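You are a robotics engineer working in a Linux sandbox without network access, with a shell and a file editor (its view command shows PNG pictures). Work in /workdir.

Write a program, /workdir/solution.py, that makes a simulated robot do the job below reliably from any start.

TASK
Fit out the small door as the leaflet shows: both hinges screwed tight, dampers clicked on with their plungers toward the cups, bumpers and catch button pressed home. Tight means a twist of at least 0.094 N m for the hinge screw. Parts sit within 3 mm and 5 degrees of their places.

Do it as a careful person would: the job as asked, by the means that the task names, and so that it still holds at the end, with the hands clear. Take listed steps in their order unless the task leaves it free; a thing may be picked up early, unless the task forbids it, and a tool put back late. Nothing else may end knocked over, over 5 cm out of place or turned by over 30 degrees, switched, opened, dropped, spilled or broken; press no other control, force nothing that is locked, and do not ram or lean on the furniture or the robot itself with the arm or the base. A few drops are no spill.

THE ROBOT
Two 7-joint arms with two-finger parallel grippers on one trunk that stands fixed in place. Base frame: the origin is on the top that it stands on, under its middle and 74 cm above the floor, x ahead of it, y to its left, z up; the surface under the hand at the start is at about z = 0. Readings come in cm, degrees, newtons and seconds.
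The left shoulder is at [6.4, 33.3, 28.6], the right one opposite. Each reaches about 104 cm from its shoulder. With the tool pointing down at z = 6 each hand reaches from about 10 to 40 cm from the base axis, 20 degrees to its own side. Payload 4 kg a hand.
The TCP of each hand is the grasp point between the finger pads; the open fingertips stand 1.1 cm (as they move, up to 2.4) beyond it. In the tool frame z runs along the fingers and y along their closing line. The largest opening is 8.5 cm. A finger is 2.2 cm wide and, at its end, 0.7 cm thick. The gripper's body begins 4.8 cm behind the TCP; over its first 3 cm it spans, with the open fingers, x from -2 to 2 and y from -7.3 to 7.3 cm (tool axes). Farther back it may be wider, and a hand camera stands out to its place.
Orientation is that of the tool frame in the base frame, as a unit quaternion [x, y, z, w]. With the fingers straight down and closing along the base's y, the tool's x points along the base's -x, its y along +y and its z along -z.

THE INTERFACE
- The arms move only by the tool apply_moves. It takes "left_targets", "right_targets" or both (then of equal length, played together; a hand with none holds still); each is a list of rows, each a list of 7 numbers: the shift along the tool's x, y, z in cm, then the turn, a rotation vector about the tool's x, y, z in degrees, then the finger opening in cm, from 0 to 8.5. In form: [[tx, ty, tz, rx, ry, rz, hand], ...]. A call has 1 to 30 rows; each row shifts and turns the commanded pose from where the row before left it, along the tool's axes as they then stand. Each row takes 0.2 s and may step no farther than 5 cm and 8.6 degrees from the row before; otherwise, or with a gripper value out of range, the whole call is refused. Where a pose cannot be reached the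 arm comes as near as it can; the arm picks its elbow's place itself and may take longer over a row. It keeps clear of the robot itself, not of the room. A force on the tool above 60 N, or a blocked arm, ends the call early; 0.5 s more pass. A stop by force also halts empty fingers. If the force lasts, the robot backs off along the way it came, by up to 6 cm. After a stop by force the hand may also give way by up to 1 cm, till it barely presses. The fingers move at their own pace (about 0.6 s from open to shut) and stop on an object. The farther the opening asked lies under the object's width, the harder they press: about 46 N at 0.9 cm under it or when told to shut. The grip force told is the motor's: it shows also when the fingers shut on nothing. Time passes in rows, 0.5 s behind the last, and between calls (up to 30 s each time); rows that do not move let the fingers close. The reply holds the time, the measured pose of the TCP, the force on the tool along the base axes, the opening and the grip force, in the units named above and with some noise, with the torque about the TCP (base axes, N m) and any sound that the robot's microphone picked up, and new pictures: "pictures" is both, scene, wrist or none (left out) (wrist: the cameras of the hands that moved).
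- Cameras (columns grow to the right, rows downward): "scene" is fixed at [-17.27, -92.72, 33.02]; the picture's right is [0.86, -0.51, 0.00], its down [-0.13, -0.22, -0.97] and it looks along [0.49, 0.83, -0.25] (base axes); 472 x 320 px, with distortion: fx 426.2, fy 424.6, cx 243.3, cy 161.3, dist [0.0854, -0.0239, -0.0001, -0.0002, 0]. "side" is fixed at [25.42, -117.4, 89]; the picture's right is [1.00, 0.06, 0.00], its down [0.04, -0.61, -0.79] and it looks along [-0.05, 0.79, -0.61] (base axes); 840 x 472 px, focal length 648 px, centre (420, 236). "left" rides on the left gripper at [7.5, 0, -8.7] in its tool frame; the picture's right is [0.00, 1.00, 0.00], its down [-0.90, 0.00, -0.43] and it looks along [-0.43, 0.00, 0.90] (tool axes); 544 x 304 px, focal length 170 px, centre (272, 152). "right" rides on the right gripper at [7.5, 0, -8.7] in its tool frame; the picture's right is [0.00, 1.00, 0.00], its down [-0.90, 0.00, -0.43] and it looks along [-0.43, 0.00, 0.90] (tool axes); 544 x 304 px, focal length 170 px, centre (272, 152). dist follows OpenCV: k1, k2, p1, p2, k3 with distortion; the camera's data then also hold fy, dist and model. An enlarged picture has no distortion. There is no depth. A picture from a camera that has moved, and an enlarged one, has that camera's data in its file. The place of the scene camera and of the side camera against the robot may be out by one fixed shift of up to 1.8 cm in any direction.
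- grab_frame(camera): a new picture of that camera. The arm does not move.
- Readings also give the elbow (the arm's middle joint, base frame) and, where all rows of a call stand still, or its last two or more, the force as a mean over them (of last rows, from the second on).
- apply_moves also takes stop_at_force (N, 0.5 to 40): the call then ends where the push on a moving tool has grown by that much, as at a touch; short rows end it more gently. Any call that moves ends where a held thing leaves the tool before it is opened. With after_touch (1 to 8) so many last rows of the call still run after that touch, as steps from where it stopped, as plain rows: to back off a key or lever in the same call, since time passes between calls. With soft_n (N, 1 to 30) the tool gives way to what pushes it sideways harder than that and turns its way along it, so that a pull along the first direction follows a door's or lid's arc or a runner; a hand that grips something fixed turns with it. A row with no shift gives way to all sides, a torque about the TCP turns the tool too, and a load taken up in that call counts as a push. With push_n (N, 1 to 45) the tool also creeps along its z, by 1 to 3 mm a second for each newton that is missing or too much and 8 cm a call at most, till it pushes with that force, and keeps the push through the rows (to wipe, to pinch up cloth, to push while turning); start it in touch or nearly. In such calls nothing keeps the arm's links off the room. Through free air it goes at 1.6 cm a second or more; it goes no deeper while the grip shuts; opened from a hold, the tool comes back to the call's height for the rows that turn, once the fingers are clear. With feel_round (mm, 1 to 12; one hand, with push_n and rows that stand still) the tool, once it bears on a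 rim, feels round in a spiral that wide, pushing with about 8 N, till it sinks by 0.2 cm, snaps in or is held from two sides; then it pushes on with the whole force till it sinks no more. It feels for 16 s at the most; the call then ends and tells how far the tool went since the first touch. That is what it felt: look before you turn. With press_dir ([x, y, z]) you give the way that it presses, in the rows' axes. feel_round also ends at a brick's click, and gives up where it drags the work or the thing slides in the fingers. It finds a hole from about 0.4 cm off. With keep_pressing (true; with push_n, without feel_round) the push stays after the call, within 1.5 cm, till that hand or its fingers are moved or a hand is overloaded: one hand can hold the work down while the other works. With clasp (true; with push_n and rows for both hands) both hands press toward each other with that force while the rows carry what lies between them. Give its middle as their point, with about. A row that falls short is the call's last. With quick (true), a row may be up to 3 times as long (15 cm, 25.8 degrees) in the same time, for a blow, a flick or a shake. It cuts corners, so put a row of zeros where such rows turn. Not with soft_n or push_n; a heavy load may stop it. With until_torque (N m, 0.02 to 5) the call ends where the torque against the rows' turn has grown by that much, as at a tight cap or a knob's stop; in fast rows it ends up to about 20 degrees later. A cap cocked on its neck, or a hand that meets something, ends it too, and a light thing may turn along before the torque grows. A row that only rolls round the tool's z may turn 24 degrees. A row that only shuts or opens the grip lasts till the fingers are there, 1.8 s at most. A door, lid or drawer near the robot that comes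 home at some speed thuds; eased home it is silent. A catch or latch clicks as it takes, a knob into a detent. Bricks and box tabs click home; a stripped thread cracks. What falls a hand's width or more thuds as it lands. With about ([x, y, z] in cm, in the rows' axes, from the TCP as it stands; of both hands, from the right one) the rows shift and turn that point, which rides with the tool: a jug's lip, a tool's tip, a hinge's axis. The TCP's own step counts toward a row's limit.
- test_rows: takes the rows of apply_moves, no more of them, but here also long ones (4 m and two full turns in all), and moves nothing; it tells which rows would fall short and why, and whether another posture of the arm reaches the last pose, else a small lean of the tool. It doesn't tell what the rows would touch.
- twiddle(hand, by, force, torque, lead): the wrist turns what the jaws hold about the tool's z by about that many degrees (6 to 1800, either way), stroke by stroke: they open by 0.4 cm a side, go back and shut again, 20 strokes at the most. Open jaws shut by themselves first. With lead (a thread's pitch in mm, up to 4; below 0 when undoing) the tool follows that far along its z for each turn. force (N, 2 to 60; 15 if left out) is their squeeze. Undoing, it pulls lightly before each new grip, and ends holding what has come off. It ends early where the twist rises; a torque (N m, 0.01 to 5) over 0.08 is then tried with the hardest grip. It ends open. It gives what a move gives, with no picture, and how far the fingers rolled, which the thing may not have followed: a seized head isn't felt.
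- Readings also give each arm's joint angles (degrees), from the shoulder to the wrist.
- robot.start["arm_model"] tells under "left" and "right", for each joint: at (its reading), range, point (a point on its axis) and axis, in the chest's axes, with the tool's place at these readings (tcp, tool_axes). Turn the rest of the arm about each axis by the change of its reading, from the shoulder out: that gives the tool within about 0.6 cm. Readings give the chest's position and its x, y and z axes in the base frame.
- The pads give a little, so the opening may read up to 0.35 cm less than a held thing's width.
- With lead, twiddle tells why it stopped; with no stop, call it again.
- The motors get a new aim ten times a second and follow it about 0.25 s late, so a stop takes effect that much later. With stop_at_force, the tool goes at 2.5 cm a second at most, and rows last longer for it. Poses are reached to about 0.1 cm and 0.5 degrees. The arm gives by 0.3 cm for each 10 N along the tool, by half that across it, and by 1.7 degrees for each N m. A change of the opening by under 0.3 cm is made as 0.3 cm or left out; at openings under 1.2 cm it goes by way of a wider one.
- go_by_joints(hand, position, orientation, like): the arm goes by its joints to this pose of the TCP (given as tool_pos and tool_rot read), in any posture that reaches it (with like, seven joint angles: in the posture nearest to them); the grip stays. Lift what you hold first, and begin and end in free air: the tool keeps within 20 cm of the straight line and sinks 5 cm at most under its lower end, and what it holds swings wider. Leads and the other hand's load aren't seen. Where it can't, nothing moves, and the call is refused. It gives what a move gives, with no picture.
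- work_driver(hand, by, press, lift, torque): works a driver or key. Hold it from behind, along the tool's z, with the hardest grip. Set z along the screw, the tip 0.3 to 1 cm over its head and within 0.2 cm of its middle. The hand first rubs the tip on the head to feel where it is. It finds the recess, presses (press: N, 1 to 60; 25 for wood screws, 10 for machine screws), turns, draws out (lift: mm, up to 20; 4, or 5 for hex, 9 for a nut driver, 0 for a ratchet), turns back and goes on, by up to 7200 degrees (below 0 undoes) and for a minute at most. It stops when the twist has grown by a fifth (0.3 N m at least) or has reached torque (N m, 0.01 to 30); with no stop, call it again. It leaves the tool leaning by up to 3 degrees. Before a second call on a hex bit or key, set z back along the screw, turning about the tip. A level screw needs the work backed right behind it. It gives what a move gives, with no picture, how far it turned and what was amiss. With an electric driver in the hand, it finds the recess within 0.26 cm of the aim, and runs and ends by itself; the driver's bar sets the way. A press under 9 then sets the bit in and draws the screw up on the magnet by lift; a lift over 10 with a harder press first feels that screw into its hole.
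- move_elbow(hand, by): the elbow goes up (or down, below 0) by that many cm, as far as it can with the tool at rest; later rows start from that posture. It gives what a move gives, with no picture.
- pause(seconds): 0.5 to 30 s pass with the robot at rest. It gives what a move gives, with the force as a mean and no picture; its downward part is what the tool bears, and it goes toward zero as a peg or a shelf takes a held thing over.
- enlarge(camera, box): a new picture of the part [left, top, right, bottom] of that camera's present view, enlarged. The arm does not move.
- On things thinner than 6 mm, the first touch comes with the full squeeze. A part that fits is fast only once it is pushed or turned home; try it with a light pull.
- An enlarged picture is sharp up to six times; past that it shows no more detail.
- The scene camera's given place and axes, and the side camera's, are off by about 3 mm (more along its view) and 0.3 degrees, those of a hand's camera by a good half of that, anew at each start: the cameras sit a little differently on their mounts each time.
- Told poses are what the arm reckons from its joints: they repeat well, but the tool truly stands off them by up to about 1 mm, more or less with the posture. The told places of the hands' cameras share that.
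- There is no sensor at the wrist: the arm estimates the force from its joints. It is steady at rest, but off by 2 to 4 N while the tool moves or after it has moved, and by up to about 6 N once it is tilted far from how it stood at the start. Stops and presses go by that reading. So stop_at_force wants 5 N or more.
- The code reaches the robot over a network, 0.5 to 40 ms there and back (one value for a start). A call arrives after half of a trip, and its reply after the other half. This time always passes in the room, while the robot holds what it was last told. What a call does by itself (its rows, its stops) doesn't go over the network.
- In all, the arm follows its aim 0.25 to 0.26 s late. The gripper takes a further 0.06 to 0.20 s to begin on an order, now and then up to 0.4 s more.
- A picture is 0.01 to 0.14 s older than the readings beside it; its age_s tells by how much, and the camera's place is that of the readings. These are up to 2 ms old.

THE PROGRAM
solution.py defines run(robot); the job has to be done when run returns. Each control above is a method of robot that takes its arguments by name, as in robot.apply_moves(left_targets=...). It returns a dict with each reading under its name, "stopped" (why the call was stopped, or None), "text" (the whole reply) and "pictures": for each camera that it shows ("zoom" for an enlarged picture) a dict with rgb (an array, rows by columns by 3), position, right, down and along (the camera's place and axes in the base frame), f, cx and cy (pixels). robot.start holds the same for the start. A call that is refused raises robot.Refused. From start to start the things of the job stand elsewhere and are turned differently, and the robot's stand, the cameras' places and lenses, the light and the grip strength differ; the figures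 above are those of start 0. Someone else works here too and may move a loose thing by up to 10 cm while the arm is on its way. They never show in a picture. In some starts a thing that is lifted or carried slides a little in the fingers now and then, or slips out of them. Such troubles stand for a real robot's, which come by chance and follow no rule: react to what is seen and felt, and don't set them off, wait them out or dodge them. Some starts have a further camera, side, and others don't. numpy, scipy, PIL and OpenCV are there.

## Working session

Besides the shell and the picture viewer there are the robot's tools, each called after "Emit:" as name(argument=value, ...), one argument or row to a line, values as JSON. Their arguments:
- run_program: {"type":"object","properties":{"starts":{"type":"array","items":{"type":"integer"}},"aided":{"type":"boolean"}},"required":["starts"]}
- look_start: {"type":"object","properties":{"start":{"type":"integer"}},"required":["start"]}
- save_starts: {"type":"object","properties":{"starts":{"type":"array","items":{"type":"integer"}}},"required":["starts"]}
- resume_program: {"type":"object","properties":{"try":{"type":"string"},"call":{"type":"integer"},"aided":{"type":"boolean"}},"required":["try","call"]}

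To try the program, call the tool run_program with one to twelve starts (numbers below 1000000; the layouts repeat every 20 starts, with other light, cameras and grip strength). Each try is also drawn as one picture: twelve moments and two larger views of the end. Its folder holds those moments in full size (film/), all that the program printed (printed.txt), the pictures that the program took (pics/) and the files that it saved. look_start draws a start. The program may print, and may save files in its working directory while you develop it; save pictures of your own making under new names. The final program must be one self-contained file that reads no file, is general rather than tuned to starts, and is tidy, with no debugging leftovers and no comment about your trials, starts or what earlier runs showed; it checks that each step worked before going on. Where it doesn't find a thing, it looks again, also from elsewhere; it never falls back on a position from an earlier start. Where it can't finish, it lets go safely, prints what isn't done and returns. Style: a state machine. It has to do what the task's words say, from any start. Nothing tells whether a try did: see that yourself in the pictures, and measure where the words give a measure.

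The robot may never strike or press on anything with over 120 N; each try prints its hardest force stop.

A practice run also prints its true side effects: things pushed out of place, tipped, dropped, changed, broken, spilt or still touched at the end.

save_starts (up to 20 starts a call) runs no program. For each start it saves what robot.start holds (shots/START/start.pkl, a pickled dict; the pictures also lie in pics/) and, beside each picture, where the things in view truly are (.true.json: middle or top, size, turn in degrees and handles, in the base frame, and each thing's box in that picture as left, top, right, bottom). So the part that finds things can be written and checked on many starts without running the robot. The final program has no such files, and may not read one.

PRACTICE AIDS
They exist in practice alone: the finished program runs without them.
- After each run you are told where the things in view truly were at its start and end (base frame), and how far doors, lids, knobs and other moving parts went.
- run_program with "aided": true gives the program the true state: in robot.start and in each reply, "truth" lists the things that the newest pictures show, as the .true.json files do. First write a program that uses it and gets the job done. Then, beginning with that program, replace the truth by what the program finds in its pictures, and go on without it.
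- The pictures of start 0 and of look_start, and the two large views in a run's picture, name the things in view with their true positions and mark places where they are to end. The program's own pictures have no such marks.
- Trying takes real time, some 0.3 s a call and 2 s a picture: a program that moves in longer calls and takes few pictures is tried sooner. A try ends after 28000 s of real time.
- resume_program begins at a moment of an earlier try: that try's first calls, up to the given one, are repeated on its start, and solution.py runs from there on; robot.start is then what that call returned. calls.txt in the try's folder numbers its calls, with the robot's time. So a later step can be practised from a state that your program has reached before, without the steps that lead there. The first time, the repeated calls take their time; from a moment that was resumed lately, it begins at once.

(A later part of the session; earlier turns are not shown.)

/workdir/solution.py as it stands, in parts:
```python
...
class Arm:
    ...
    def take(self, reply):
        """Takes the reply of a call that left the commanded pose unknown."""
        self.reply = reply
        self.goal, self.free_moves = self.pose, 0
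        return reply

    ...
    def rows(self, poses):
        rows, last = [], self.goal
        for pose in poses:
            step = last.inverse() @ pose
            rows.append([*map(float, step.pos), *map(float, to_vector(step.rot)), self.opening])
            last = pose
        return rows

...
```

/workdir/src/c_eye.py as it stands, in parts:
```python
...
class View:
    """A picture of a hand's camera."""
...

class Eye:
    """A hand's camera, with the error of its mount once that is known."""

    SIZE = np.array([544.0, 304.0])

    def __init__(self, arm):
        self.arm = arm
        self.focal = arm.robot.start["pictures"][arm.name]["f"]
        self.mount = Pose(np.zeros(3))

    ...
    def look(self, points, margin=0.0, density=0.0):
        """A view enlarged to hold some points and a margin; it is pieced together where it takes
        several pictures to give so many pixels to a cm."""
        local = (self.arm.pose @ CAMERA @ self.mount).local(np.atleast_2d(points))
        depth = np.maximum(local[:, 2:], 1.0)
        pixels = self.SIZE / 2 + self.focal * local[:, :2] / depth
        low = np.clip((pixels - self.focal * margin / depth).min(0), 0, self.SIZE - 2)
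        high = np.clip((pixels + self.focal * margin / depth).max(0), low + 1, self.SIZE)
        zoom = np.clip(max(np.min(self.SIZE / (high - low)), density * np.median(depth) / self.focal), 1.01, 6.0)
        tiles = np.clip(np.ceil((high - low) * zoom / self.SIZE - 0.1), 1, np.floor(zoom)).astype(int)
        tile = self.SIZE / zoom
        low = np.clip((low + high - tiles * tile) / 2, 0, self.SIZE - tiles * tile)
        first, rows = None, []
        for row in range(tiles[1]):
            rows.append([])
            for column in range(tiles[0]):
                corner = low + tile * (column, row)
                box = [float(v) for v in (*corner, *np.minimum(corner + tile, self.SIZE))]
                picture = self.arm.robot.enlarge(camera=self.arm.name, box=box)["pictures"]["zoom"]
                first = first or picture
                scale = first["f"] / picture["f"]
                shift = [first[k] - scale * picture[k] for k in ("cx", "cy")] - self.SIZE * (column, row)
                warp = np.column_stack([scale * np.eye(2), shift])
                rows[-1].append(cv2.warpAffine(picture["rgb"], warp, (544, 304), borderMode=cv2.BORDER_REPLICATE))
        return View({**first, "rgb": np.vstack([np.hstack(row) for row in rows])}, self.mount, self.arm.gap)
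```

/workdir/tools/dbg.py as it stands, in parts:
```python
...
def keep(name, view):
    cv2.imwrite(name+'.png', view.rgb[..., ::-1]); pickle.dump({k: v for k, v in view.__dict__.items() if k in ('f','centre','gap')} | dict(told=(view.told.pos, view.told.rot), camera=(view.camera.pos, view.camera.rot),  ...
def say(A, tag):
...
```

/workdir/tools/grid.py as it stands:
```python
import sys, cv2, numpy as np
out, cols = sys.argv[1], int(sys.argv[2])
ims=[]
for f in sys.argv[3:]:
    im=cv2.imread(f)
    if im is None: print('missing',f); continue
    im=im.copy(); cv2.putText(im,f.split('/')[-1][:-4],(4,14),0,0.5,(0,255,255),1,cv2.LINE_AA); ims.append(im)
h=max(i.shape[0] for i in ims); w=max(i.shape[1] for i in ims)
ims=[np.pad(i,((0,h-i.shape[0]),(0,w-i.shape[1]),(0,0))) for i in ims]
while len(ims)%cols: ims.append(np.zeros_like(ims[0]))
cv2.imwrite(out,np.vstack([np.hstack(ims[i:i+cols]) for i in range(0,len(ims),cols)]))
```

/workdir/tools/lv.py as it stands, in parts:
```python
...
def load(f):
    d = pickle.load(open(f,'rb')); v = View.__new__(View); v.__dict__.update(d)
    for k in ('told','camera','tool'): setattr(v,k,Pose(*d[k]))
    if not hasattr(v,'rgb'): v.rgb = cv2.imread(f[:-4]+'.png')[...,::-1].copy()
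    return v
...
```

Emit:
run_program(
  starts=[20,21],
  aided=true,
)

```text
start 20: the program ran to its end; ended at 66 s after 82 calls; force stops 0; side effects: none; picture: runs/015_start20/film.png
truly, at the start (base frame, cm): small door middle [30.7, -7.3, 1.0], turned 90.0 degrees; soft-close hinge middle [37.8, 22.1, 2.4], turned -90.0 degrees; soft-close hinge middle [37.8, 13.7, 2.4], turned -90.0 degrees; clip-on damper middle [27.8, 22.1, 3.7], turned -90.0 degrees; clip-on damper middle [27.8, 13.7, 3.7], turned -90.0 degrees; hinge screw middle [23.5, -31.5, 2.3], turned -90.0 degrees; hinge screw middle [21.0, -51.3, 0.3], turned 180.0 degrees; hinge screw middle [16.1, -40.6, 0.3], turned 175.0 degrees; hinge screw middle [17.2, -44.6, 0.3], turned 119.0 degrees; push-in bumper middle [28.1, -47.3, 0.6], turned 173.0 degrees; push-in bumper middle [26.9, -28.1, 0.6], turned -40.0 degrees; catch button middle [28.8, -42.5, 2.3], turned -90.0 degrees; electric cross screwdriver middle [42.9, -37.7, 15.9], turned -104.0 degrees; cross screwdriver middle [41.0, -46.0, 10.1], turned -104.0 degrees; way bar (green end pushed in: it drives in; red: o middle [42.4, -37.5, 10.8], slid to 0.5 (shut -0.5, open 0.5); electric cross screwdriver shaft middle [43.0, -37.6, 5.5], turned to 0.0 degrees (shut 0.0, open 360.0)
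truly, at the end (base frame, cm): small door middle [30.7, -7.3, 1.0], turned 90.0 degrees; soft-close hinge middle [37.8, 22.1, 2.4], turned -90.0 degrees; soft-close hinge middle [37.8, 13.7, 2.4], turned -90.0 degrees; clip-on damper middle [27.8, 22.1, 3.7], turned -90.0 degrees; clip-on damper middle [27.8, 13.7, 3.7], turned -90.0 degrees; hinge screw middle [23.5, -31.5, 2.3], turned -90.0 degrees; hinge screw middle [21.0, -51.3, 0.3], turned 180.0 degrees; hinge screw middle [16.1, -40.6, 0.3], turned 175.0 degrees; hinge screw middle [17.2, -44.6, 0.3], turned 119.0 degrees; push-in bumper middle [28.1, -47.3, 0.6], turned 173.0 degrees; push-in bumper middle [26.9, -28.1, 0.6], turned -40.0 degrees; catch button middle [28.8, -42.5, 2.3], turned -90.0 degrees; electric cross screwdriver middle [42.9, -37.7, 15.9], turned -104.0 degrees; way bar (green end pushed in: it drives in; red: o middle [42.4, -37.5, 10.8], slid to 0.5 (shut -0.5, open 0.5); cross screwdriver middle [41.0, -46.0, 10.1], turned -104.0 degrees; electric cross screwdriver shaft middle [43.0, -37.6, 5.5], turned to 0.0 degrees (shut 0.0, open 360.0)
truly, parts that move: way bar (green end pushed in: it drives in; red: o slides from -5 (shut) to 5 (open) mm: 5 at the start, 5 to 5 on the way, 5 at the end; electric cross screwdriver shaft turns from 0 (shut) to 360 (open) degrees: 0 at the start, 0 to 0 on the way, 0 at the end
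cL [ 0.05 -0.17  0.07] [-0.12  0.18 -0.51] [30.64 -7.32  1.81] 91.07 0.018
cR [-0.08  0.09  0.13] [ 0.01  0.18 -0.11] [30.76 -7.42  1.88] 90.65 0.012

start 21: the program ran to its end; ended at 69 s after 82 calls; force stops 0; side effects: none; picture: runs/015_start21/film.png
truly, at the start (base frame, cm): small door middle [31.0, -2.8, 1.0], turned -89.0 degrees; soft-close hinge middle [42.4, 30.7, 2.2], turned -48.0 degrees; soft-close hinge middle [34.7, 18.8, 2.4], turned -92.0 degrees; clip-on damper middle [25.0, 27.6, 3.7], turned -92.0 degrees; clip-on damper middle [24.7, 19.3, 3.7], turned -92.0 degrees; hinge screw middle [21.3, -43.7, 0.3], turned 118.0 degrees; hinge screw middle [16.5, -33.9, 0.3], turned 114.0 degrees; hinge screw middle [17.6, -43.7, 0.3], turned 29.0 degrees; push-in bumper middle [29.1, -23.0, 0.6], turned 47.0 degrees; push-in bumper middle [32.9, -24.3, 0.6], turned 95.0 degrees; catch button middle [36.6, -31.4, 0.6], turned 100.0 degrees; electric cross screwdriver middle [41.5, -32.5, 15.9], turned -72.0 degrees; way bar (green end pushed in: it drives in; red: o middle [41.0, -32.6, 10.8], slid to 0.5 (shut -0.5, open 0.5); cross screwdriver middle [44.3, -40.6, 10.1], turned -72.0 degrees; electric cross screwdriver shaft middle [41.5, -32.4, 5.5], turned to 0.0 degrees (shut 0.0, open 360.0); tool block middle [42.9, -36.4, 3.5], turned -72.0 degrees
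truly, at the end (base frame, cm): small door middle [31.0, -2.8, 1.0], turned -89.0 degrees; soft-close hinge middle [42.4, 30.7, 2.2], turned -48.0 degrees; soft-close hinge middle [34.7, 18.8, 2.4], turned -92.0 degrees; clip-on damper middle [25.0, 27.6, 3.7], turned -92.0 degrees; clip-on damper middle [24.7, 19.3, 3.7], turned -92.0 degrees; hinge screw middle [21.3, -43.7, 0.3], turned 118.0 degrees; hinge screw middle [16.5, -33.9, 0.3], turned 114.0 degrees; hinge screw middle [17.6, -43.7, 0.3], turned 29.0 degrees; push-in bumper middle [29.1, -23.0, 0.6], turned 47.0 degrees; push-in bumper middle [32.9, -24.3, 0.6], turned 95.0 degrees; catch button middle [36.6, -31.4, 0.6], turned 100.0 degrees; electric cross screwdriver middle [41.5, -32.5, 15.9], turned -72.0 degrees; way bar (green end pushed in: it drives in; red: o middle [41.0, -32.6, 10.8], slid to 0.5 (shut -0.5, open 0.5); cross screwdriver middle [44.3, -40.6, 10.1], turned -72.0 degrees; tool block middle [42.9, -36.4, 3.5], turned -72.0 degrees; screw board middle [26.0, -32.5, 1.1], turned -90.0 degrees
truly, parts that move: way bar (green end pushed in: it drives in; red: o slides from -5 (shut) to 5 (open) mm: 5 at the start, 5 to 5 on the way, 5 at the end; electric cross screwdriver shaft turns from 0 (shut) to 360 (open) degrees: 0 at the start, 0 to 0 on the way, 0 at the end
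cL [0.05 0.07 0.18] [-0.12  0.19 -0.14] [30.98 -2.84  1.87] -88.98 0.01
cR [-0.16  0.01  0.07] [ 0.24 -0.17 -0.04] [30.97 -2.79  1.89] -88.99 0.007
```

```bash
cd /workdir; python - <<'E'
import pickle,cv2,glob
o=pickle.load(open('runs/015_start21/out.pkl','rb'))
for t in o['truth']:
    if any(k in t['name'] for k in ('board','block','leaf','driver')): print(t)
for f in sorted(glob.glob('runs/015_start21/*.png')): print(f.split('/')[-1], cv2.imread(f).shape, end='; ')
E
python tools/grid.py view/a.png 2 runs/015_start21/{R1,R2,R3,L1,L2,R4}.png; python -c "
import cv2; i=cv2.imread('/workdir/view/a.png'); print(i.shape); s=1700/max(i.shape); cv2.imwrite('/workdir/view/a.png',cv2.resize(i,None,fx=s,fy=s,interpolation=cv2.INTER_AREA))"
```

```text
{'name': 'electric cross screwdriver', 'centre': [41.5, -32.5, 15.9], 'size': [4.2, 4.2, 13.4], 'yaw': -72.0, 'tilt': 1, 'foot_top_z': [9.2, 22.6]}
{'name': 'cross screwdriver', 'centre': [44.3, -40.6, 10.1], 'size': [3.2, 2.8, 19.0], 'yaw': -72.0, 'tilt': 1, 'foot_top_z': [0.6, 19.6]}
{'name': 'hinge board', 'centre': [31.3, 23.2, 1.7], 'size': [17.0, 22.0, 3.4], 'yaw': -92.0, 'tilt': 0, 'foot_top_z': [0.0, 3.4]}
{'name': 'electric cross screwdriver shaft', 'centre': [41.5, -32.4, 5.5], 'moves': 'turns', 'axis': [-0.01, -0.01, 1.0], 'pivot': [41.6, -32.4, 0.6], 'now': 0.0, 'shut_open': [0.0, 360.0]}
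{'name': 'screw board', 'centre': [26.0, -32.5, 1.1], 'size': [17.0, 11.0, 2.2], 'yaw': -90.0, 'tilt': 0, 'foot_top_z': [0.0, 2.2]}
{'name': 'tool block', 'centre': [42.9, -36.4, 3.5], 'size': [19.0, 7.0, 7.0], 'yaw': -72.0, 'tilt': 0, 'foot_top_z': [0.0, 7.0]}
{'name': 'door leaflet', 'centre': [61.3, -2.5, 13.3], 'size': [42.0, 19.3, 26.5], 'yaw': -89.0, 'tilt': 0, 'foot_top_z': [0.0, 26.5]}
L1.png (608, 1088, 3); L2.png (608, 1088, 3); R1.png (912, 1088, 3); R2.png (912, 1088, 3); R3.png (608, 1088, 3); R4.png (304, 544, 3); cL0.png (304, 544, 3); cL1.png (608, 544, 3); cL2.png (608, 544, 3); cL3.png (608, 544, 3); cR0.png (608, 544, 3); cR1.png (304, 544, 3); cR2.png (608, 544, 3); cR3.png (304, 544, 3); film.png (1000, 1280, 3); h0.png (304, 544, 3); h1.png (304, 544, 3); (2736, 2176, 3)
```

View /workdir/view/a.png

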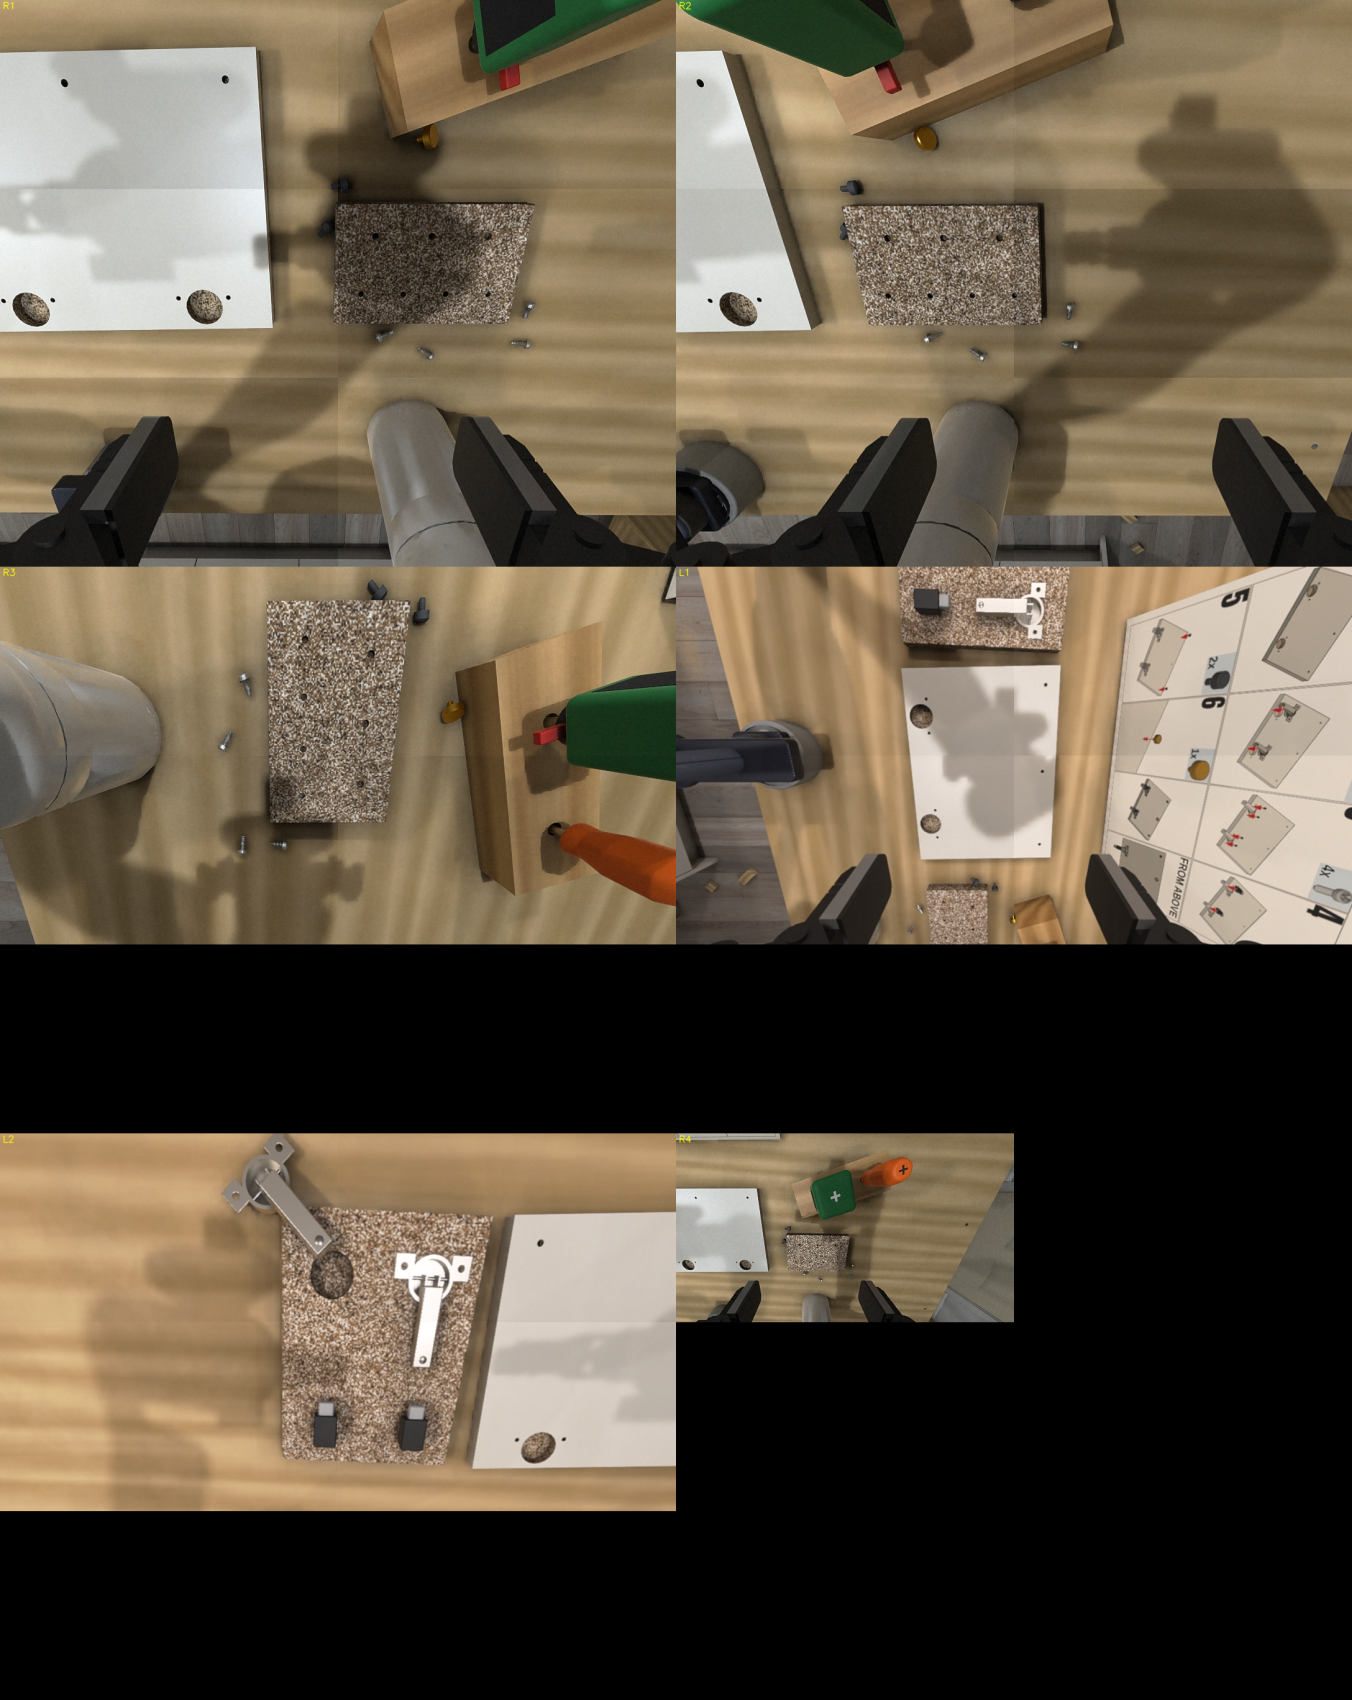

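```bash
cd /workdir; python - <<'E'
s=open('src/c_eye.py').read()
s=s.replace('''                rows[-1].append(cv2.warpAffine(picture["rgb"], warp, (544, 304), borderMode=cv2.BORDER_REPLICATE))
        return View({**first, "rgb": np.vstack([np.hstack(row) for row in rows])}, self.mount, self.arm.gap)
''','''                rows[-1].append(cv2.warpAffine(np.float32(picture["rgb"]), warp, (544, 304),
                                               borderMode=cv2.BORDER_REPLICATE))
        return View({**first, "rgb": piece_together([piece_together(row, 1) for row in rows], 0)},
                    self.mount, self.arm.gap)
''')
s=s.replace('''class Eye:
''','''def piece_together(tiles, axis):
    """Joins pictures along an axis, with their exposures evened out."""
    for k in range(1, len(tiles)):
        ours, theirs = np.take(tiles[k], 1, axis), np.take(tiles[k - 1], -2, axis)
        tiles[k] = tiles[k] * np.float32(np.median((theirs + 1.0) / (ours + 1.0)))
    return np.concatenate(tiles, axis)


class Eye:
''')
open('src/c_eye.py','w').write(s)
s=open('tools/dbg.py').read()
s=s.replace("cv2.imwrite(name+'.png', view.rgb[..., ::-1]); pickle","cv2.imwrite(name+'.png', np.clip(view.rgb[..., ::-1]+0.5,0,255).astype(np.uint8)); pickle")
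open('tools/dbg.py','w').write(s)
E
sed -i "s/; print(tag, E.mount.pos.*$//" tools/e10.py; cat src/[a-d]_*.py tools/dbg.py tools/e10.py > solution.py
```

```text
(no output)
```

Emit:
run_program(
  starts=[22,23,24,25,26,27,28,29,30],
  aided=true,
)

```text
start 22: the program ran to its end; ended at 67 s after 82 calls; force stops 0; side effects: none; picture: runs/016_start22/film.png
truly, at the start (base frame, cm): small door middle [28.5, -0.7, 1.0], turned -96.0 degrees; soft-close hinge middle [42.2, 35.5, 2.4], turned -88.0 degrees; soft-close hinge middle [42.5, 27.1, 2.4], turned -88.0 degrees; clip-on damper middle [32.2, 35.3, 3.7], turned -88.0 degrees; clip-on damper middle [32.4, 26.9, 3.7], turned -88.0 degrees; hinge screw middle [17.7, -26.7, 0.3], turned 71.0 degrees; hinge screw middle [22.8, -42.9, 0.3], turned -99.0 degrees; hinge screw middle [24.1, -38.5, 0.3], turned -159.0 degrees; push-in bumper middle [32.6, -29.0, 0.6], turned -84.0 degrees; push-in bumper middle [28.8, -27.5, 2.3], turned -90.0 degrees; catch button middle [28.8, -32.5, 2.3], turned -90.0 degrees; electric cross screwdriver middle [42.6, -26.0, 15.9], turned -85.0 degrees; cross screwdriver middle [43.4, -34.5, 10.1], turned -85.0 degrees; way bar (green end pushed in: it drives in; red: o middle [42.1, -26.0, 10.8], slid to 0.5 (shut -0.5, open 0.5); electric cross screwdriver shaft middle [42.6, -25.9, 5.5], turned to 0.0 degrees (shut 0.0, open 360.0); tool block middle [43.0, -30.1, 3.5], turned -85.0 degrees
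truly, at the end (base frame, cm): small door middle [28.5, -0.7, 1.0], turned -96.0 degrees; soft-close hinge middle [42.2, 35.5, 2.4], turned -88.0 degrees; soft-close hinge middle [42.5, 27.1, 2.4], turned -88.0 degrees; clip-on damper middle [32.2, 35.3, 3.7], turned -88.0 degrees; clip-on damper middle [32.4, 26.9, 3.7], turned -88.0 degrees; hinge screw middle [17.7, -26.7, 0.3], turned 71.0 degrees; hinge screw middle [22.8, -42.9, 0.3], turned -99.0 degrees; hinge screw middle [24.1, -38.5, 0.3], turned -159.0 degrees; push-in bumper middle [32.6, -29.0, 0.6], turned -84.0 degrees; push-in bumper middle [28.8, -27.5, 2.3], turned -90.0 degrees; catch button middle [28.8, -32.5, 2.3], turned -90.0 degrees; electric cross screwdriver middle [42.6, -26.0, 15.9], turned -85.0 degrees; cross screwdriver middle [43.4, -34.5, 10.1], turned -85.0 degrees; way bar (green end pushed in: it drives in; red: o middle [42.1, -26.0, 10.8], slid to 0.5 (shut -0.5, open 0.5); electric cross screwdriver shaft middle [42.6, -25.9, 5.5], turned to 0.0 degrees (shut 0.0, open 360.0); tool block middle [43.0, -30.1, 3.5], turned -85.0 degrees
truly, parts that move: way bar (green end pushed in: it drives in; red: o slides from -5 (shut) to 5 (open) mm: 5 at the start, 5 to 5 on the way, 5 at the end; electric cross screwdriver shaft turns from 0 (shut) to 360 (open) degrees: 0 at the start, 0 to 0 on the way, 0 at the end

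start 23: the program ran to its end; ended at 60 s after 83 calls; force stops 0; side effects: none; picture: runs/016_start23/film.png
truly, at the start (base frame, cm): small door middle [27.3, -0.6, 1.0], turned -92.0 degrees; soft-close hinge middle [36.4, 31.8, 2.4], turned -106.0 degrees; soft-close hinge middle [34.2, 23.7, 2.4], turned -106.0 degrees; clip-on damper middle [26.8, 34.5, 3.7], turned -106.0 degrees; clip-on damper middle [24.5, 26.4, 3.7], turned -106.0 degrees; hinge screw middle [15.6, -22.5, 0.3], turned -125.0 degrees; hinge screw middle [17.7, -26.0, 0.3], turned -85.0 degrees; hinge screw middle [17.3, -34.0, 0.3], turned 83.0 degrees; hinge screw middle [20.5, -37.1, 0.3], turned 65.0 degrees; push-in bumper middle [32.9, -23.5, 0.6], turned -103.0 degrees; push-in bumper middle [28.8, -27.5, 2.3], turned -90.0 degrees; catch button middle [28.8, -32.5, 2.3], turned -90.0 degrees; electric cross screwdriver middle [42.9, -26.6, 15.9], turned -80.0 degrees; way bar (green end pushed in: it drives in; red: o middle [42.4, -26.6, 10.8], slid to 0.5 (shut -0.5, open 0.5); cross screwdriver middle [44.4, -35.0, 10.1], turned -80.0 degrees; electric cross screwdriver shaft middle [42.9, -26.5, 5.5], turned to 0.0 degrees (shut 0.0, open 360.0)
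truly, at the end (base frame, cm): small door middle [27.3, -0.6, 1.0], turned -92.0 degrees; soft-close hinge middle [36.4, 31.8, 2.4], turned -106.0 degrees; soft-close hinge middle [34.2, 23.7, 2.4], turned -106.0 degrees; clip-on damper middle [26.8, 34.5, 3.7], turned -106.0 degrees; clip-on damper middle [24.5, 26.4, 3.7], turned -106.0 degrees; hinge screw middle [15.6, -22.5, 0.3], turned -125.0 degrees; hinge screw middle [17.7, -26.0, 0.3], turned -85.0 degrees; hinge screw middle [17.3, -34.0, 0.3], turned 83.0 degrees; hinge screw middle [20.5, -37.1, 0.3], turned 65.0 degrees; push-in bumper middle [32.9, -23.5, 0.6], turned -103.0 degrees; push-in bumper middle [28.8, -27.5, 2.3], turned -90.0 degrees; catch button middle [28.8, -32.5, 2.3], turned -90.0 degrees; electric cross screwdriver middle [42.9, -26.6, 15.9], turned -80.0 degrees; cross screwdriver middle [44.4, -35.0, 10.1], turned -80.0 degrees; way bar (green end pushed in: it drives in; red: o middle [42.4, -26.6, 10.8], slid to 0.5 (shut -0.5, open 0.5); electric cross screwdriver shaft middle [42.9, -26.5, 5.5], turned to 0.0 degrees (shut 0.0, open 360.0)
truly, parts that move: way bar (green end pushed in: it drives in; red: o slides from -5 (shut) to 5 (open) mm: 5 at the start, 5 to 5 on the way, 5 at the end; electric cross screwdriver shaft turns from 0 (shut) to 360 (open) degrees: 0 at the start, 0 to 0 on the way, 0 at the end
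  ! right None 12.86 79.9 [-78.9 -63.1 -56.3  93.  -57.7 117.2 -51.7]
  ! right None 7.24 145.2 [-79.  -63.4 -57.4  90.7 -57.5 117.5 -41.5]

start 24: the program ran to its end; ended at 65 s after 83 calls; force stops 0; side effects: none; picture: runs/016_start24/film.png
truly, at the start (base frame, cm): small door middle [25.7, 5.6, 1.0], turned -174.0 degrees; soft-close hinge middle [30.5, 36.8, 2.4], turned -86.0 degrees; soft-close hinge middle [31.1, 28.4, 2.4], turned -86.0 degrees; clip-on damper middle [20.5, 36.1, 3.7], turned -86.0 degrees; clip-on damper middle [21.1, 27.7, 3.7], turned -86.0 degrees; hinge screw middle [12.3, -18.8, 0.3], turned 90.0 degrees; hinge screw middle [20.3, -36.5, 0.3], turned -55.0 degrees; hinge screw middle [13.9, -34.0, 0.3], turned 52.0 degrees; hinge screw middle [18.6, -33.4, 0.3], turned -67.0 degrees; push-in bumper middle [27.8, -21.0, 0.6], turned 10.0 degrees; push-in bumper middle [14.0, -15.1, 0.6], turned 2.0 degrees; catch button middle [29.6, -29.8, 0.8], turned 11.0 degrees; electric cross screwdriver middle [34.8, -19.8, 15.9], turned -93.0 degrees; cross screwdriver middle [34.5, -28.3, 10.1], turned -93.0 degrees; way bar (green end pushed in: it drives in; red: o middle [34.4, -19.7, 10.8], slid to 0.5 (shut -0.5, open 0.5); door leaflet middle [56.0, 5.6, 13.3], turned -86.0 degrees
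truly, at the end (base frame, cm): small door middle [25.7, 5.6, 1.0], turned -174.0 degrees; soft-close hinge middle [30.5, 36.8, 2.4], turned -86.0 degrees; soft-close hinge middle [31.1, 28.4, 2.4], turned -86.0 degrees; clip-on damper middle [20.5, 36.1, 3.7], turned -86.0 degrees; clip-on damper middle [21.1, 27.7, 3.7], turned -86.0 degrees; hinge screw middle [12.3, -18.8, 0.3], turned 90.0 degrees; hinge screw middle [20.3, -36.5, 0.3], turned -55.0 degrees; hinge screw middle [13.9, -34.0, 0.3], turned 52.0 degrees; hinge screw middle [18.6, -33.4, 0.3], turned -67.0 degrees; push-in bumper middle [27.8, -21.0, 0.6], turned 10.0 degrees; push-in bumper middle [14.0, -15.1, 0.6], turned 2.0 degrees; catch button middle [29.6, -29.8, 0.8], turned 11.0 degrees; electric cross screwdriver middle [34.8, -19.8, 15.9], turned -93.0 degrees; cross screwdriver middle [34.5, -28.3, 10.1], turned -93.0 degrees; way bar (green end pushed in: it drives in; red: o middle [34.4, -19.7, 10.8], slid to 0.5 (shut -0.5, open 0.5); tool block middle [34.7, -23.9, 3.5], turned -93.0 degrees
truly, parts that move: way bar (green end pushed in: it drives in; red: o slides from -5 (shut) to 5 (open) mm: 5 at the start, 5 to 5 on the way, 5 at the end; electric cross screwdriver shaft turns from 0 (shut) to 360 (open) degrees: 0 at the start, 0 to 0 on the way, 0 at the end

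start 25: the program ran to its end; ended at 66 s after 81 calls; force stops 0; side effects: none; picture: runs/016_start25/film.png
truly, at the start (base frame, cm): small door middle [36.2, -1.8, 1.0], turned -90.0 degrees; soft-close hinge middle [42.9, 33.4, 2.2], turned -115.0 degrees; soft-close hinge middle [33.7, 25.9, 2.4], turned -107.0 degrees; clip-on damper middle [26.6, 36.9, 3.7], turned -107.0 degrees; clip-on damper middle [24.1, 28.9, 3.7], turned -107.0 degrees; hinge screw middle [17.4, -33.5, 0.3], turned 75.0 degrees; hinge screw middle [21.1, -37.8, 0.3], turned -71.0 degrees; hinge screw middle [22.5, -41.8, 0.3], turned -24.0 degrees; hinge screw middle [18.7, -25.0, 0.3], turned 69.0 degrees; push-in bumper middle [32.4, -26.3, 0.6], turned 171.0 degrees; push-in bumper middle [20.0, -18.7, 0.6], turned -127.0 degrees; catch button middle [27.7, -39.2, 0.8], turned -148.0 degrees; electric cross screwdriver middle [44.6, -24.4, 15.9], turned -104.0 degrees; cross screwdriver middle [42.6, -32.7, 10.1], turned -104.0 degrees; way bar (green end pushed in: it drives in; red: o middle [44.2, -24.3, 10.8], slid to 0.5 (shut -0.5, open 0.5); electric cross screwdriver shaft middle [44.7, -24.4, 5.5], turned to 0.0 degrees (shut 0.0, open 360.0)
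truly, at the end (base frame, cm): small door middle [36.2, -1.8, 1.0], turned -90.0 degrees; soft-close hinge middle [42.9, 33.4, 2.2], turned -115.0 degrees; soft-close hinge middle [33.7, 25.9, 2.4], turned -107.0 degrees; clip-on damper middle [26.6, 36.9, 3.7], turned -107.0 degrees; clip-on damper middle [24.1, 28.9, 3.7], turned -107.0 degrees; hinge screw middle [17.4, -33.5, 0.3], turned 75.0 degrees; hinge screw middle [21.1, -37.8, 0.3], turned -71.0 degrees; hinge screw middle [22.5, -41.8, 0.3], turned -24.0 degrees; hinge screw middle [18.7, -25.0, 0.3], turned 69.0 degrees; push-in bumper middle [32.4, -26.3, 0.6], turned 171.0 degrees; push-in bumper middle [20.0, -18.7, 0.6], turned -127.0 degrees; catch button middle [27.7, -39.2, 0.8], turned -148.0 degrees; electric cross screwdriver middle [44.6, -24.4, 15.9], turned -104.0 degrees; cross screwdriver middle [42.6, -32.7, 10.1], turned -104.0 degrees; way bar (green end pushed in: it drives in; red: o middle [44.2, -24.3, 10.8], slid to 0.5 (shut -0.5, open 0.5); tool block middle [43.7, -28.5, 3.5], turned -104.0 degrees
truly, parts that move: way bar (green end pushed in: it drives in; red: o slides from -5 (shut) to 5 (open) mm: 5 at the start, 5 to 5 on the way, 5 at the end; electric cross screwdriver shaft turns from 0 (shut) to 360 (open) degrees: 0 at the start, 0 to 0 on the way, 0 at the end

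start 26: the program ran to its end; ended at 65 s after 84 calls; force stops 0; side effects: none; picture: runs/016_start26/film.png
truly, at the start (base frame, cm): small door middle [25.7, -1.2, 1.0], turned -12.0 degrees; soft-close hinge middle [34.8, 33.2, 2.4], turned -79.0 degrees; soft-close hinge middle [36.4, 24.9, 2.4], turned -79.0 degrees; clip-on damper middle [25.0, 31.2, 3.7], turned -79.0 degrees; clip-on damper middle [26.6, 23.0, 3.7], turned -79.0 degrees; hinge screw middle [18.3, -22.5, 0.3], turned -96.0 degrees; hinge screw middle [25.5, -39.0, 0.3], turned -95.0 degrees; hinge screw middle [18.1, -23.9, 0.3], turned 82.0 degrees; hinge screw middle [18.0, -41.5, 0.3], turned -92.0 degrees; push-in bumper middle [28.8, -22.5, 2.3], turned -90.0 degrees; push-in bumper middle [32.1, -31.7, 0.6], turned 101.0 degrees; catch button middle [28.8, -15.7, 0.8], turned -167.0 degrees; cross screwdriver middle [41.1, -35.7, 10.1], turned -104.0 degrees; door leaflet middle [60.0, -1.1, 13.3], turned -90.0 degrees; electric cross screwdriver middle [43.0, -27.4, 15.9], turned -104.0 degrees; way bar (green end pushed in: it drives in; red: o middle [42.6, -27.2, 10.8], slid to 0.5 (shut -0.5, open 0.5)
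truly, at the end (base frame, cm): small door middle [25.7, -1.2, 1.0], turned -12.0 degrees; soft-close hinge middle [34.8, 33.2, 2.4], turned -79.0 degrees; soft-close hinge middle [36.4, 24.9, 2.4], turned -79.0 degrees; clip-on damper middle [25.0, 31.2, 3.7], turned -79.0 degrees; clip-on damper middle [26.6, 23.0, 3.7], turned -79.0 degrees; hinge screw middle [18.3, -22.5, 0.3], turned -96.0 degrees; hinge screw middle [25.5, -39.0, 0.3], turned -95.0 degrees; hinge screw middle [18.1, -23.9, 0.3], turned 82.0 degrees; hinge screw middle [18.0, -41.5, 0.3], turned -92.0 degrees; push-in bumper middle [28.8, -22.5, 2.3], turned -90.0 degrees; push-in bumper middle [32.1, -31.7, 0.6], turned 101.0 degrees; catch button middle [28.8, -15.7, 0.8], turned -167.0 degrees; electric cross screwdriver middle [43.0, -27.4, 15.9], turned -104.0 degrees; cross screwdriver middle [41.1, -35.7, 10.1], turned -104.0 degrees; way bar (green end pushed in: it drives in; red: o middle [42.6, -27.2, 10.8], slid to 0.5 (shut -0.5, open 0.5); electric cross screwdriver shaft middle [43.1, -27.3, 5.5], turned to 0.0 degrees (shut 0.0, open 360.0)
truly, parts that move: way bar (green end pushed in: it drives in; red: o slides from -5 (shut) to 5 (open) mm: 5 at the start, 5 to 5 on the way, 5 at the end; electric cross screwdriver shaft turns from 0 (shut) to 360 (open) degrees: 0 at the start, 0 to 0 on the way, 0 at the end

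start 27: the program ran to its end; ended at 64 s after 81 calls; force stops 0; side effects: none; picture: runs/016_start27/film.png
truly, at the start (base frame, cm): small door middle [37.6, 1.4, 1.0], turned -93.0 degrees; soft-close hinge middle [37.8, 34.3, 2.4], turned -89.0 degrees; soft-close hinge middle [37.9, 25.9, 2.4], turned -89.0 degrees; clip-on damper middle [27.8, 34.1, 3.7], turned -89.0 degrees; clip-on damper middle [27.9, 25.7, 3.7], turned -89.0 degrees; hinge screw middle [21.6, -38.7, 0.3], turned 109.0 degrees; hinge screw middle [16.8, -30.2, 0.3], turned -29.0 degrees; hinge screw middle [25.7, -38.2, 0.3], turned -84.0 degrees; hinge screw middle [16.3, -23.7, 0.3], turned -154.0 degrees; push-in bumper middle [28.0, -37.1, 0.6], turned -15.0 degrees; push-in bumper middle [24.4, -17.6, 0.6], turned -136.0 degrees; catch button middle [28.8, -32.5, 2.3], turned -90.0 degrees; electric cross screwdriver middle [42.1, -22.8, 15.9], turned -101.0 degrees; cross screwdriver middle [40.6, -31.2, 10.1], turned -101.0 degrees; way bar (green end pushed in: it drives in; red: o middle [41.7, -22.7, 10.8], slid to 0.5 (shut -0.5, open 0.5); electric cross screwdriver shaft middle [42.2, -22.8, 5.5], turned to 0.0 degrees (shut 0.0, open 360.0)
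truly, at the end (base frame, cm): small door middle [37.6, 1.4, 1.0], turned -93.0 degrees; soft-close hinge middle [37.8, 34.3, 2.4], turned -89.0 degrees; soft-close hinge middle [37.9, 25.9, 2.4], turned -89.0 degrees; clip-on damper middle [27.8, 34.1, 3.7], turned -89.0 degrees; clip-on damper middle [27.9, 25.7, 3.7], turned -89.0 degrees; hinge screw middle [21.6, -38.7, 0.3], turned 109.0 degrees; hinge screw middle [16.8, -30.2, 0.3], turned -29.0 degrees; hinge screw middle [25.7, -38.2, 0.3], turned -84.0 degrees; hinge screw middle [16.3, -23.7, 0.3], turned -154.0 degrees; push-in bumper middle [28.0, -37.1, 0.6], turned -15.0 degrees; push-in bumper middle [24.4, -17.6, 0.6], turned -136.0 degrees; catch button middle [28.8, -32.5, 2.3], turned -90.0 degrees; electric cross screwdriver middle [42.1, -22.8, 15.9], turned -101.0 degrees; cross screwdriver middle [40.6, -31.2, 10.1], turned -101.0 degrees; way bar (green end pushed in: it drives in; red: o middle [41.7, -22.7, 10.8], slid to 0.5 (shut -0.5, open 0.5); tool block middle [41.4, -26.9, 3.5], turned -101.0 degrees
truly, parts that move: way bar (green end pushed in: it drives in; red: o slides from -5 (shut) to 5 (open) mm: 5 at the start, 5 to 5 on the way, 5 at the end; electric cross screwdriver shaft turns from 0 (shut) to 360 (open) degrees: 0 at the start, 0 to 0 on the way, 0 at the end

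start 28: the program ran to its end; ended at 63 s after 82 calls; force stops 0; side effects: none; picture: runs/016_start28/film.png
truly, at the start (base frame, cm): small door middle [29.0, 1.4, 1.0], turned 12.0 degrees; soft-close hinge middle [38.0, 32.3, 2.4], turned -82.0 degrees; soft-close hinge middle [39.2, 24.0, 2.4], turned -82.0 degrees; clip-on damper middle [28.1, 30.9, 3.7], turned -82.0 degrees; clip-on damper middle [29.3, 22.6, 3.7], turned -82.0 degrees; hinge screw middle [20.1, -39.4, 0.3], turned -153.0 degrees; hinge screw middle [19.5, -26.3, 0.3], turned 86.0 degrees; hinge screw middle [17.2, -26.2, 0.3], turned -58.0 degrees; hinge screw middle [17.4, -40.3, 0.3], turned -172.0 degrees; push-in bumper middle [27.7, -18.0, 0.6], turned 167.0 degrees; push-in bumper middle [28.5, -37.0, 0.6], turned -28.0 degrees; catch button middle [28.8, -32.5, 2.3], turned -90.0 degrees; electric cross screwdriver middle [42.5, -20.1, 15.9], turned -90.0 degrees; cross screwdriver middle [42.6, -28.7, 10.1], turned -90.0 degrees; way bar (green end pushed in: it drives in; red: o middle [42.0, -20.1, 10.8], slid to 0.5 (shut -0.5, open 0.5); electric cross screwdriver shaft middle [42.6, -20.1, 5.5], turned to 0.0 degrees (shut 0.0, open 360.0)
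truly, at the end (base frame, cm): small door middle [29.0, 1.4, 1.0], turned 12.0 degrees; soft-close hinge middle [38.0, 32.3, 2.4], turned -82.0 degrees; soft-close hinge middle [39.2, 24.0, 2.4], turned -82.0 degrees; clip-on damper middle [28.1, 30.9, 3.7], turned -82.0 degrees; clip-on damper middle [29.3, 22.6, 3.7], turned -82.0 degrees; hinge screw middle [20.1, -39.4, 0.3], turned -153.0 degrees; hinge screw middle [19.5, -26.3, 0.3], turned 86.0 degrees; hinge screw middle [17.2, -26.2, 0.3], turned -58.0 degrees; hinge screw middle [17.4, -40.3, 0.3], turned -172.0 degrees; push-in bumper middle [27.7, -18.0, 0.6], turned 167.0 degrees; push-in bumper middle [28.5, -37.0, 0.6], turned -28.0 degrees; catch button middle [28.8, -32.5, 2.3], turned -90.0 degrees; electric cross screwdriver middle [42.5, -20.1, 15.9], turned -90.0 degrees; cross screwdriver middle [42.6, -28.7, 10.1], turned -90.0 degrees; way bar (green end pushed in: it drives in; red: o middle [42.0, -20.1, 10.8], slid to 0.5 (shut -0.5, open 0.5); electric cross screwdriver shaft middle [42.6, -20.1, 5.5], turned to 0.0 degrees (shut 0.0, open 360.0)
truly, parts that move: way bar (green end pushed in: it drives in; red: o slides from -5 (shut) to 5 (open) mm: 5 at the start, 5 to 5 on the way, 5 at the end; electric cross screwdriver shaft turns from 0 (shut) to 360 (open) degrees: 0 at the start, 0 to 0 on the way, 0 at the end

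start 29: the program ran to its end; ended at 67 s after 83 calls; force stops 0; side effects: none; picture: runs/016_start29/film.png
truly, at the start (base frame, cm): small door middle [36.2, 1.0, 1.0], turned -82.0 degrees; soft-close hinge middle [40.2, 35.3, 2.4], turned -77.0 degrees; soft-close hinge middle [42.0, 27.1, 2.4], turned -77.0 degrees; clip-on damper middle [30.4, 33.1, 3.7], turned -77.0 degrees; clip-on damper middle [32.2, 24.9, 3.7], turned -77.0 degrees; hinge screw middle [17.8, -29.7, 0.3], turned 83.0 degrees; hinge screw middle [24.5, -40.6, 0.3], turned -130.0 degrees; hinge screw middle [17.6, -33.6, 0.3], turned -86.0 degrees; hinge screw middle [19.4, -42.2, 0.3], turned -19.0 degrees; push-in bumper middle [19.8, -20.7, 0.6], turned -88.0 degrees; push-in bumper middle [28.8, -27.5, 2.3], turned -90.0 degrees; catch button middle [32.2, -24.1, 0.6], turned 167.0 degrees; electric cross screwdriver middle [40.7, -23.7, 15.9], turned -77.0 degrees; cross screwdriver middle [42.7, -32.0, 10.1], turned -77.0 degrees; way bar (green end pushed in: it drives in; red: o middle [40.2, -23.8, 10.8], slid to 0.5 (shut -0.5, open 0.5); electric cross screwdriver shaft middle [40.7, -23.6, 5.5], turned to 0.0 degrees (shut 0.0, open 360.0)
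truly, at the end (base frame, cm): small door middle [36.2, 1.0, 1.0], turned -82.0 degrees; soft-close hinge middle [40.2, 35.3, 2.4], turned -77.0 degrees; soft-close hinge middle [42.0, 27.1, 2.4], turned -77.0 degrees; clip-on damper middle [30.4, 33.1, 3.7], turned -77.0 degrees; clip-on damper middle [32.2, 24.9, 3.7], turned -77.0 degrees; hinge screw middle [17.8, -29.7, 0.3], turned 83.0 degrees; hinge screw middle [24.5, -40.6, 0.3], turned -130.0 degrees; hinge screw middle [17.6, -33.6, 0.3], turned -86.0 degrees; hinge screw middle [19.4, -42.2, 0.3], turned -19.0 degrees; push-in bumper middle [19.8, -20.7, 0.6], turned -88.0 degrees; push-in bumper middle [28.8, -27.5, 2.3], turned -90.0 degrees; catch button middle [32.2, -24.1, 0.6], turned 167.0 degrees; electric cross screwdriver middle [40.7, -23.7, 15.9], turned -77.0 degrees; cross screwdriver middle [42.7, -32.0, 10.1], turned -77.0 degrees; way bar (green end pushed in: it drives in; red: o middle [40.2, -23.8, 10.8], slid to 0.5 (shut -0.5, open 0.5); tool block middle [41.7, -27.7, 3.5], turned -77.0 degrees
truly, parts that move: way bar (green end pushed in: it drives in; red: o slides from -5 (shut) to 5 (open) mm: 5 at the start, 5 to 5 on the way, 5 at the end; electric cross screwdriver shaft turns from 0 (shut) to 360 (open) degrees: 0 at the start, 0 to 0 on the way, 0 at the end

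start 30: the program ran to its end; ended at 62 s after 83 calls; force stops 0; side effects: none; picture: runs/016_start30/film.png
truly, at the start (base frame, cm): small door middle [29.2, 1.4, 1.0], turned 178.0 degrees; soft-close hinge middle [31.0, 39.1, 2.4], turned -105.0 degrees; soft-close hinge middle [34.7, 27.1, 2.2], turned -114.0 degrees; clip-on damper middle [21.3, 41.7, 3.7], turned -105.0 degrees; clip-on damper middle [19.1, 33.6, 3.7], turned -105.0 degrees; hinge screw middle [11.8, -23.4, 0.3], turned -123.0 degrees; hinge screw middle [17.0, -34.6, 0.3], turned -73.0 degrees; hinge screw middle [14.9, -37.2, 0.4], turned 14.0 degrees; hinge screw middle [11.6, -16.1, 0.3], turned 165.0 degrees; push-in bumper middle [27.4, -25.2, 0.6], turned 26.0 degrees; push-in bumper middle [23.8, -22.5, 2.3], turned -90.0 degrees; catch button middle [21.9, -34.9, 0.8], turned 82.0 degrees; electric cross screwdriver middle [38.0, -21.6, 15.9], turned -105.0 degrees; cross screwdriver middle [35.8, -29.8, 10.1], turned -105.0 degrees; door leaflet middle [57.4, 5.0, 13.3], turned -90.0 degrees; way bar (green end pushed in: it drives in; red: o middle [37.5, -21.4, 10.8], slid to 0.5 (shut -0.5, open 0.5)
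truly, at the end (base frame, cm): small door middle [29.2, 1.4, 1.0], turned 178.0 degrees; soft-close hinge middle [31.0, 39.1, 2.4], turned -105.0 degrees; soft-close hinge middle [34.7, 27.1, 2.2], turned -114.0 degrees; clip-on damper middle [21.3, 41.7, 3.7], turned -105.0 degrees; clip-on damper middle [19.1, 33.6, 3.7], turned -105.0 degrees; hinge screw middle [11.8, -23.4, 0.3], turned -123.0 degrees; hinge screw middle [17.0, -34.6, 0.3], turned -73.0 degrees; hinge screw middle [14.9, -37.2, 0.4], turned 14.0 degrees; hinge screw middle [11.6, -16.1, 0.3], turned 165.0 degrees; push-in bumper middle [27.4, -25.2, 0.6], turned 26.0 degrees; push-in bumper middle [23.8, -22.5, 2.3], turned -90.0 degrees; catch button middle [21.9, -34.9, 0.8], turned 82.0 degrees; electric cross screwdriver middle [38.0, -21.6, 15.9], turned -105.0 degrees; cross screwdriver middle [35.8, -29.8, 10.1], turned -105.0 degrees; way bar (green end pushed in: it drives in; red: o middle [37.5, -21.4, 10.8], slid to 0.5 (shut -0.5, open 0.5); electric cross screwdriver shaft middle [38.1, -21.5, 5.5], turned to 0.0 degrees (shut 0.0, open 360.0)
truly, parts that move: way bar (green end pushed in: it drives in; red: o slides from -5 (shut) to 5 (open) mm: 5 at the start, 5 to 5 on the way, 5 at the end; electric cross screwdriver shaft turns from 0 (shut) to 360 (open) degrees: 0 at the start, 0 to 0 on the way, 0 at the end
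```

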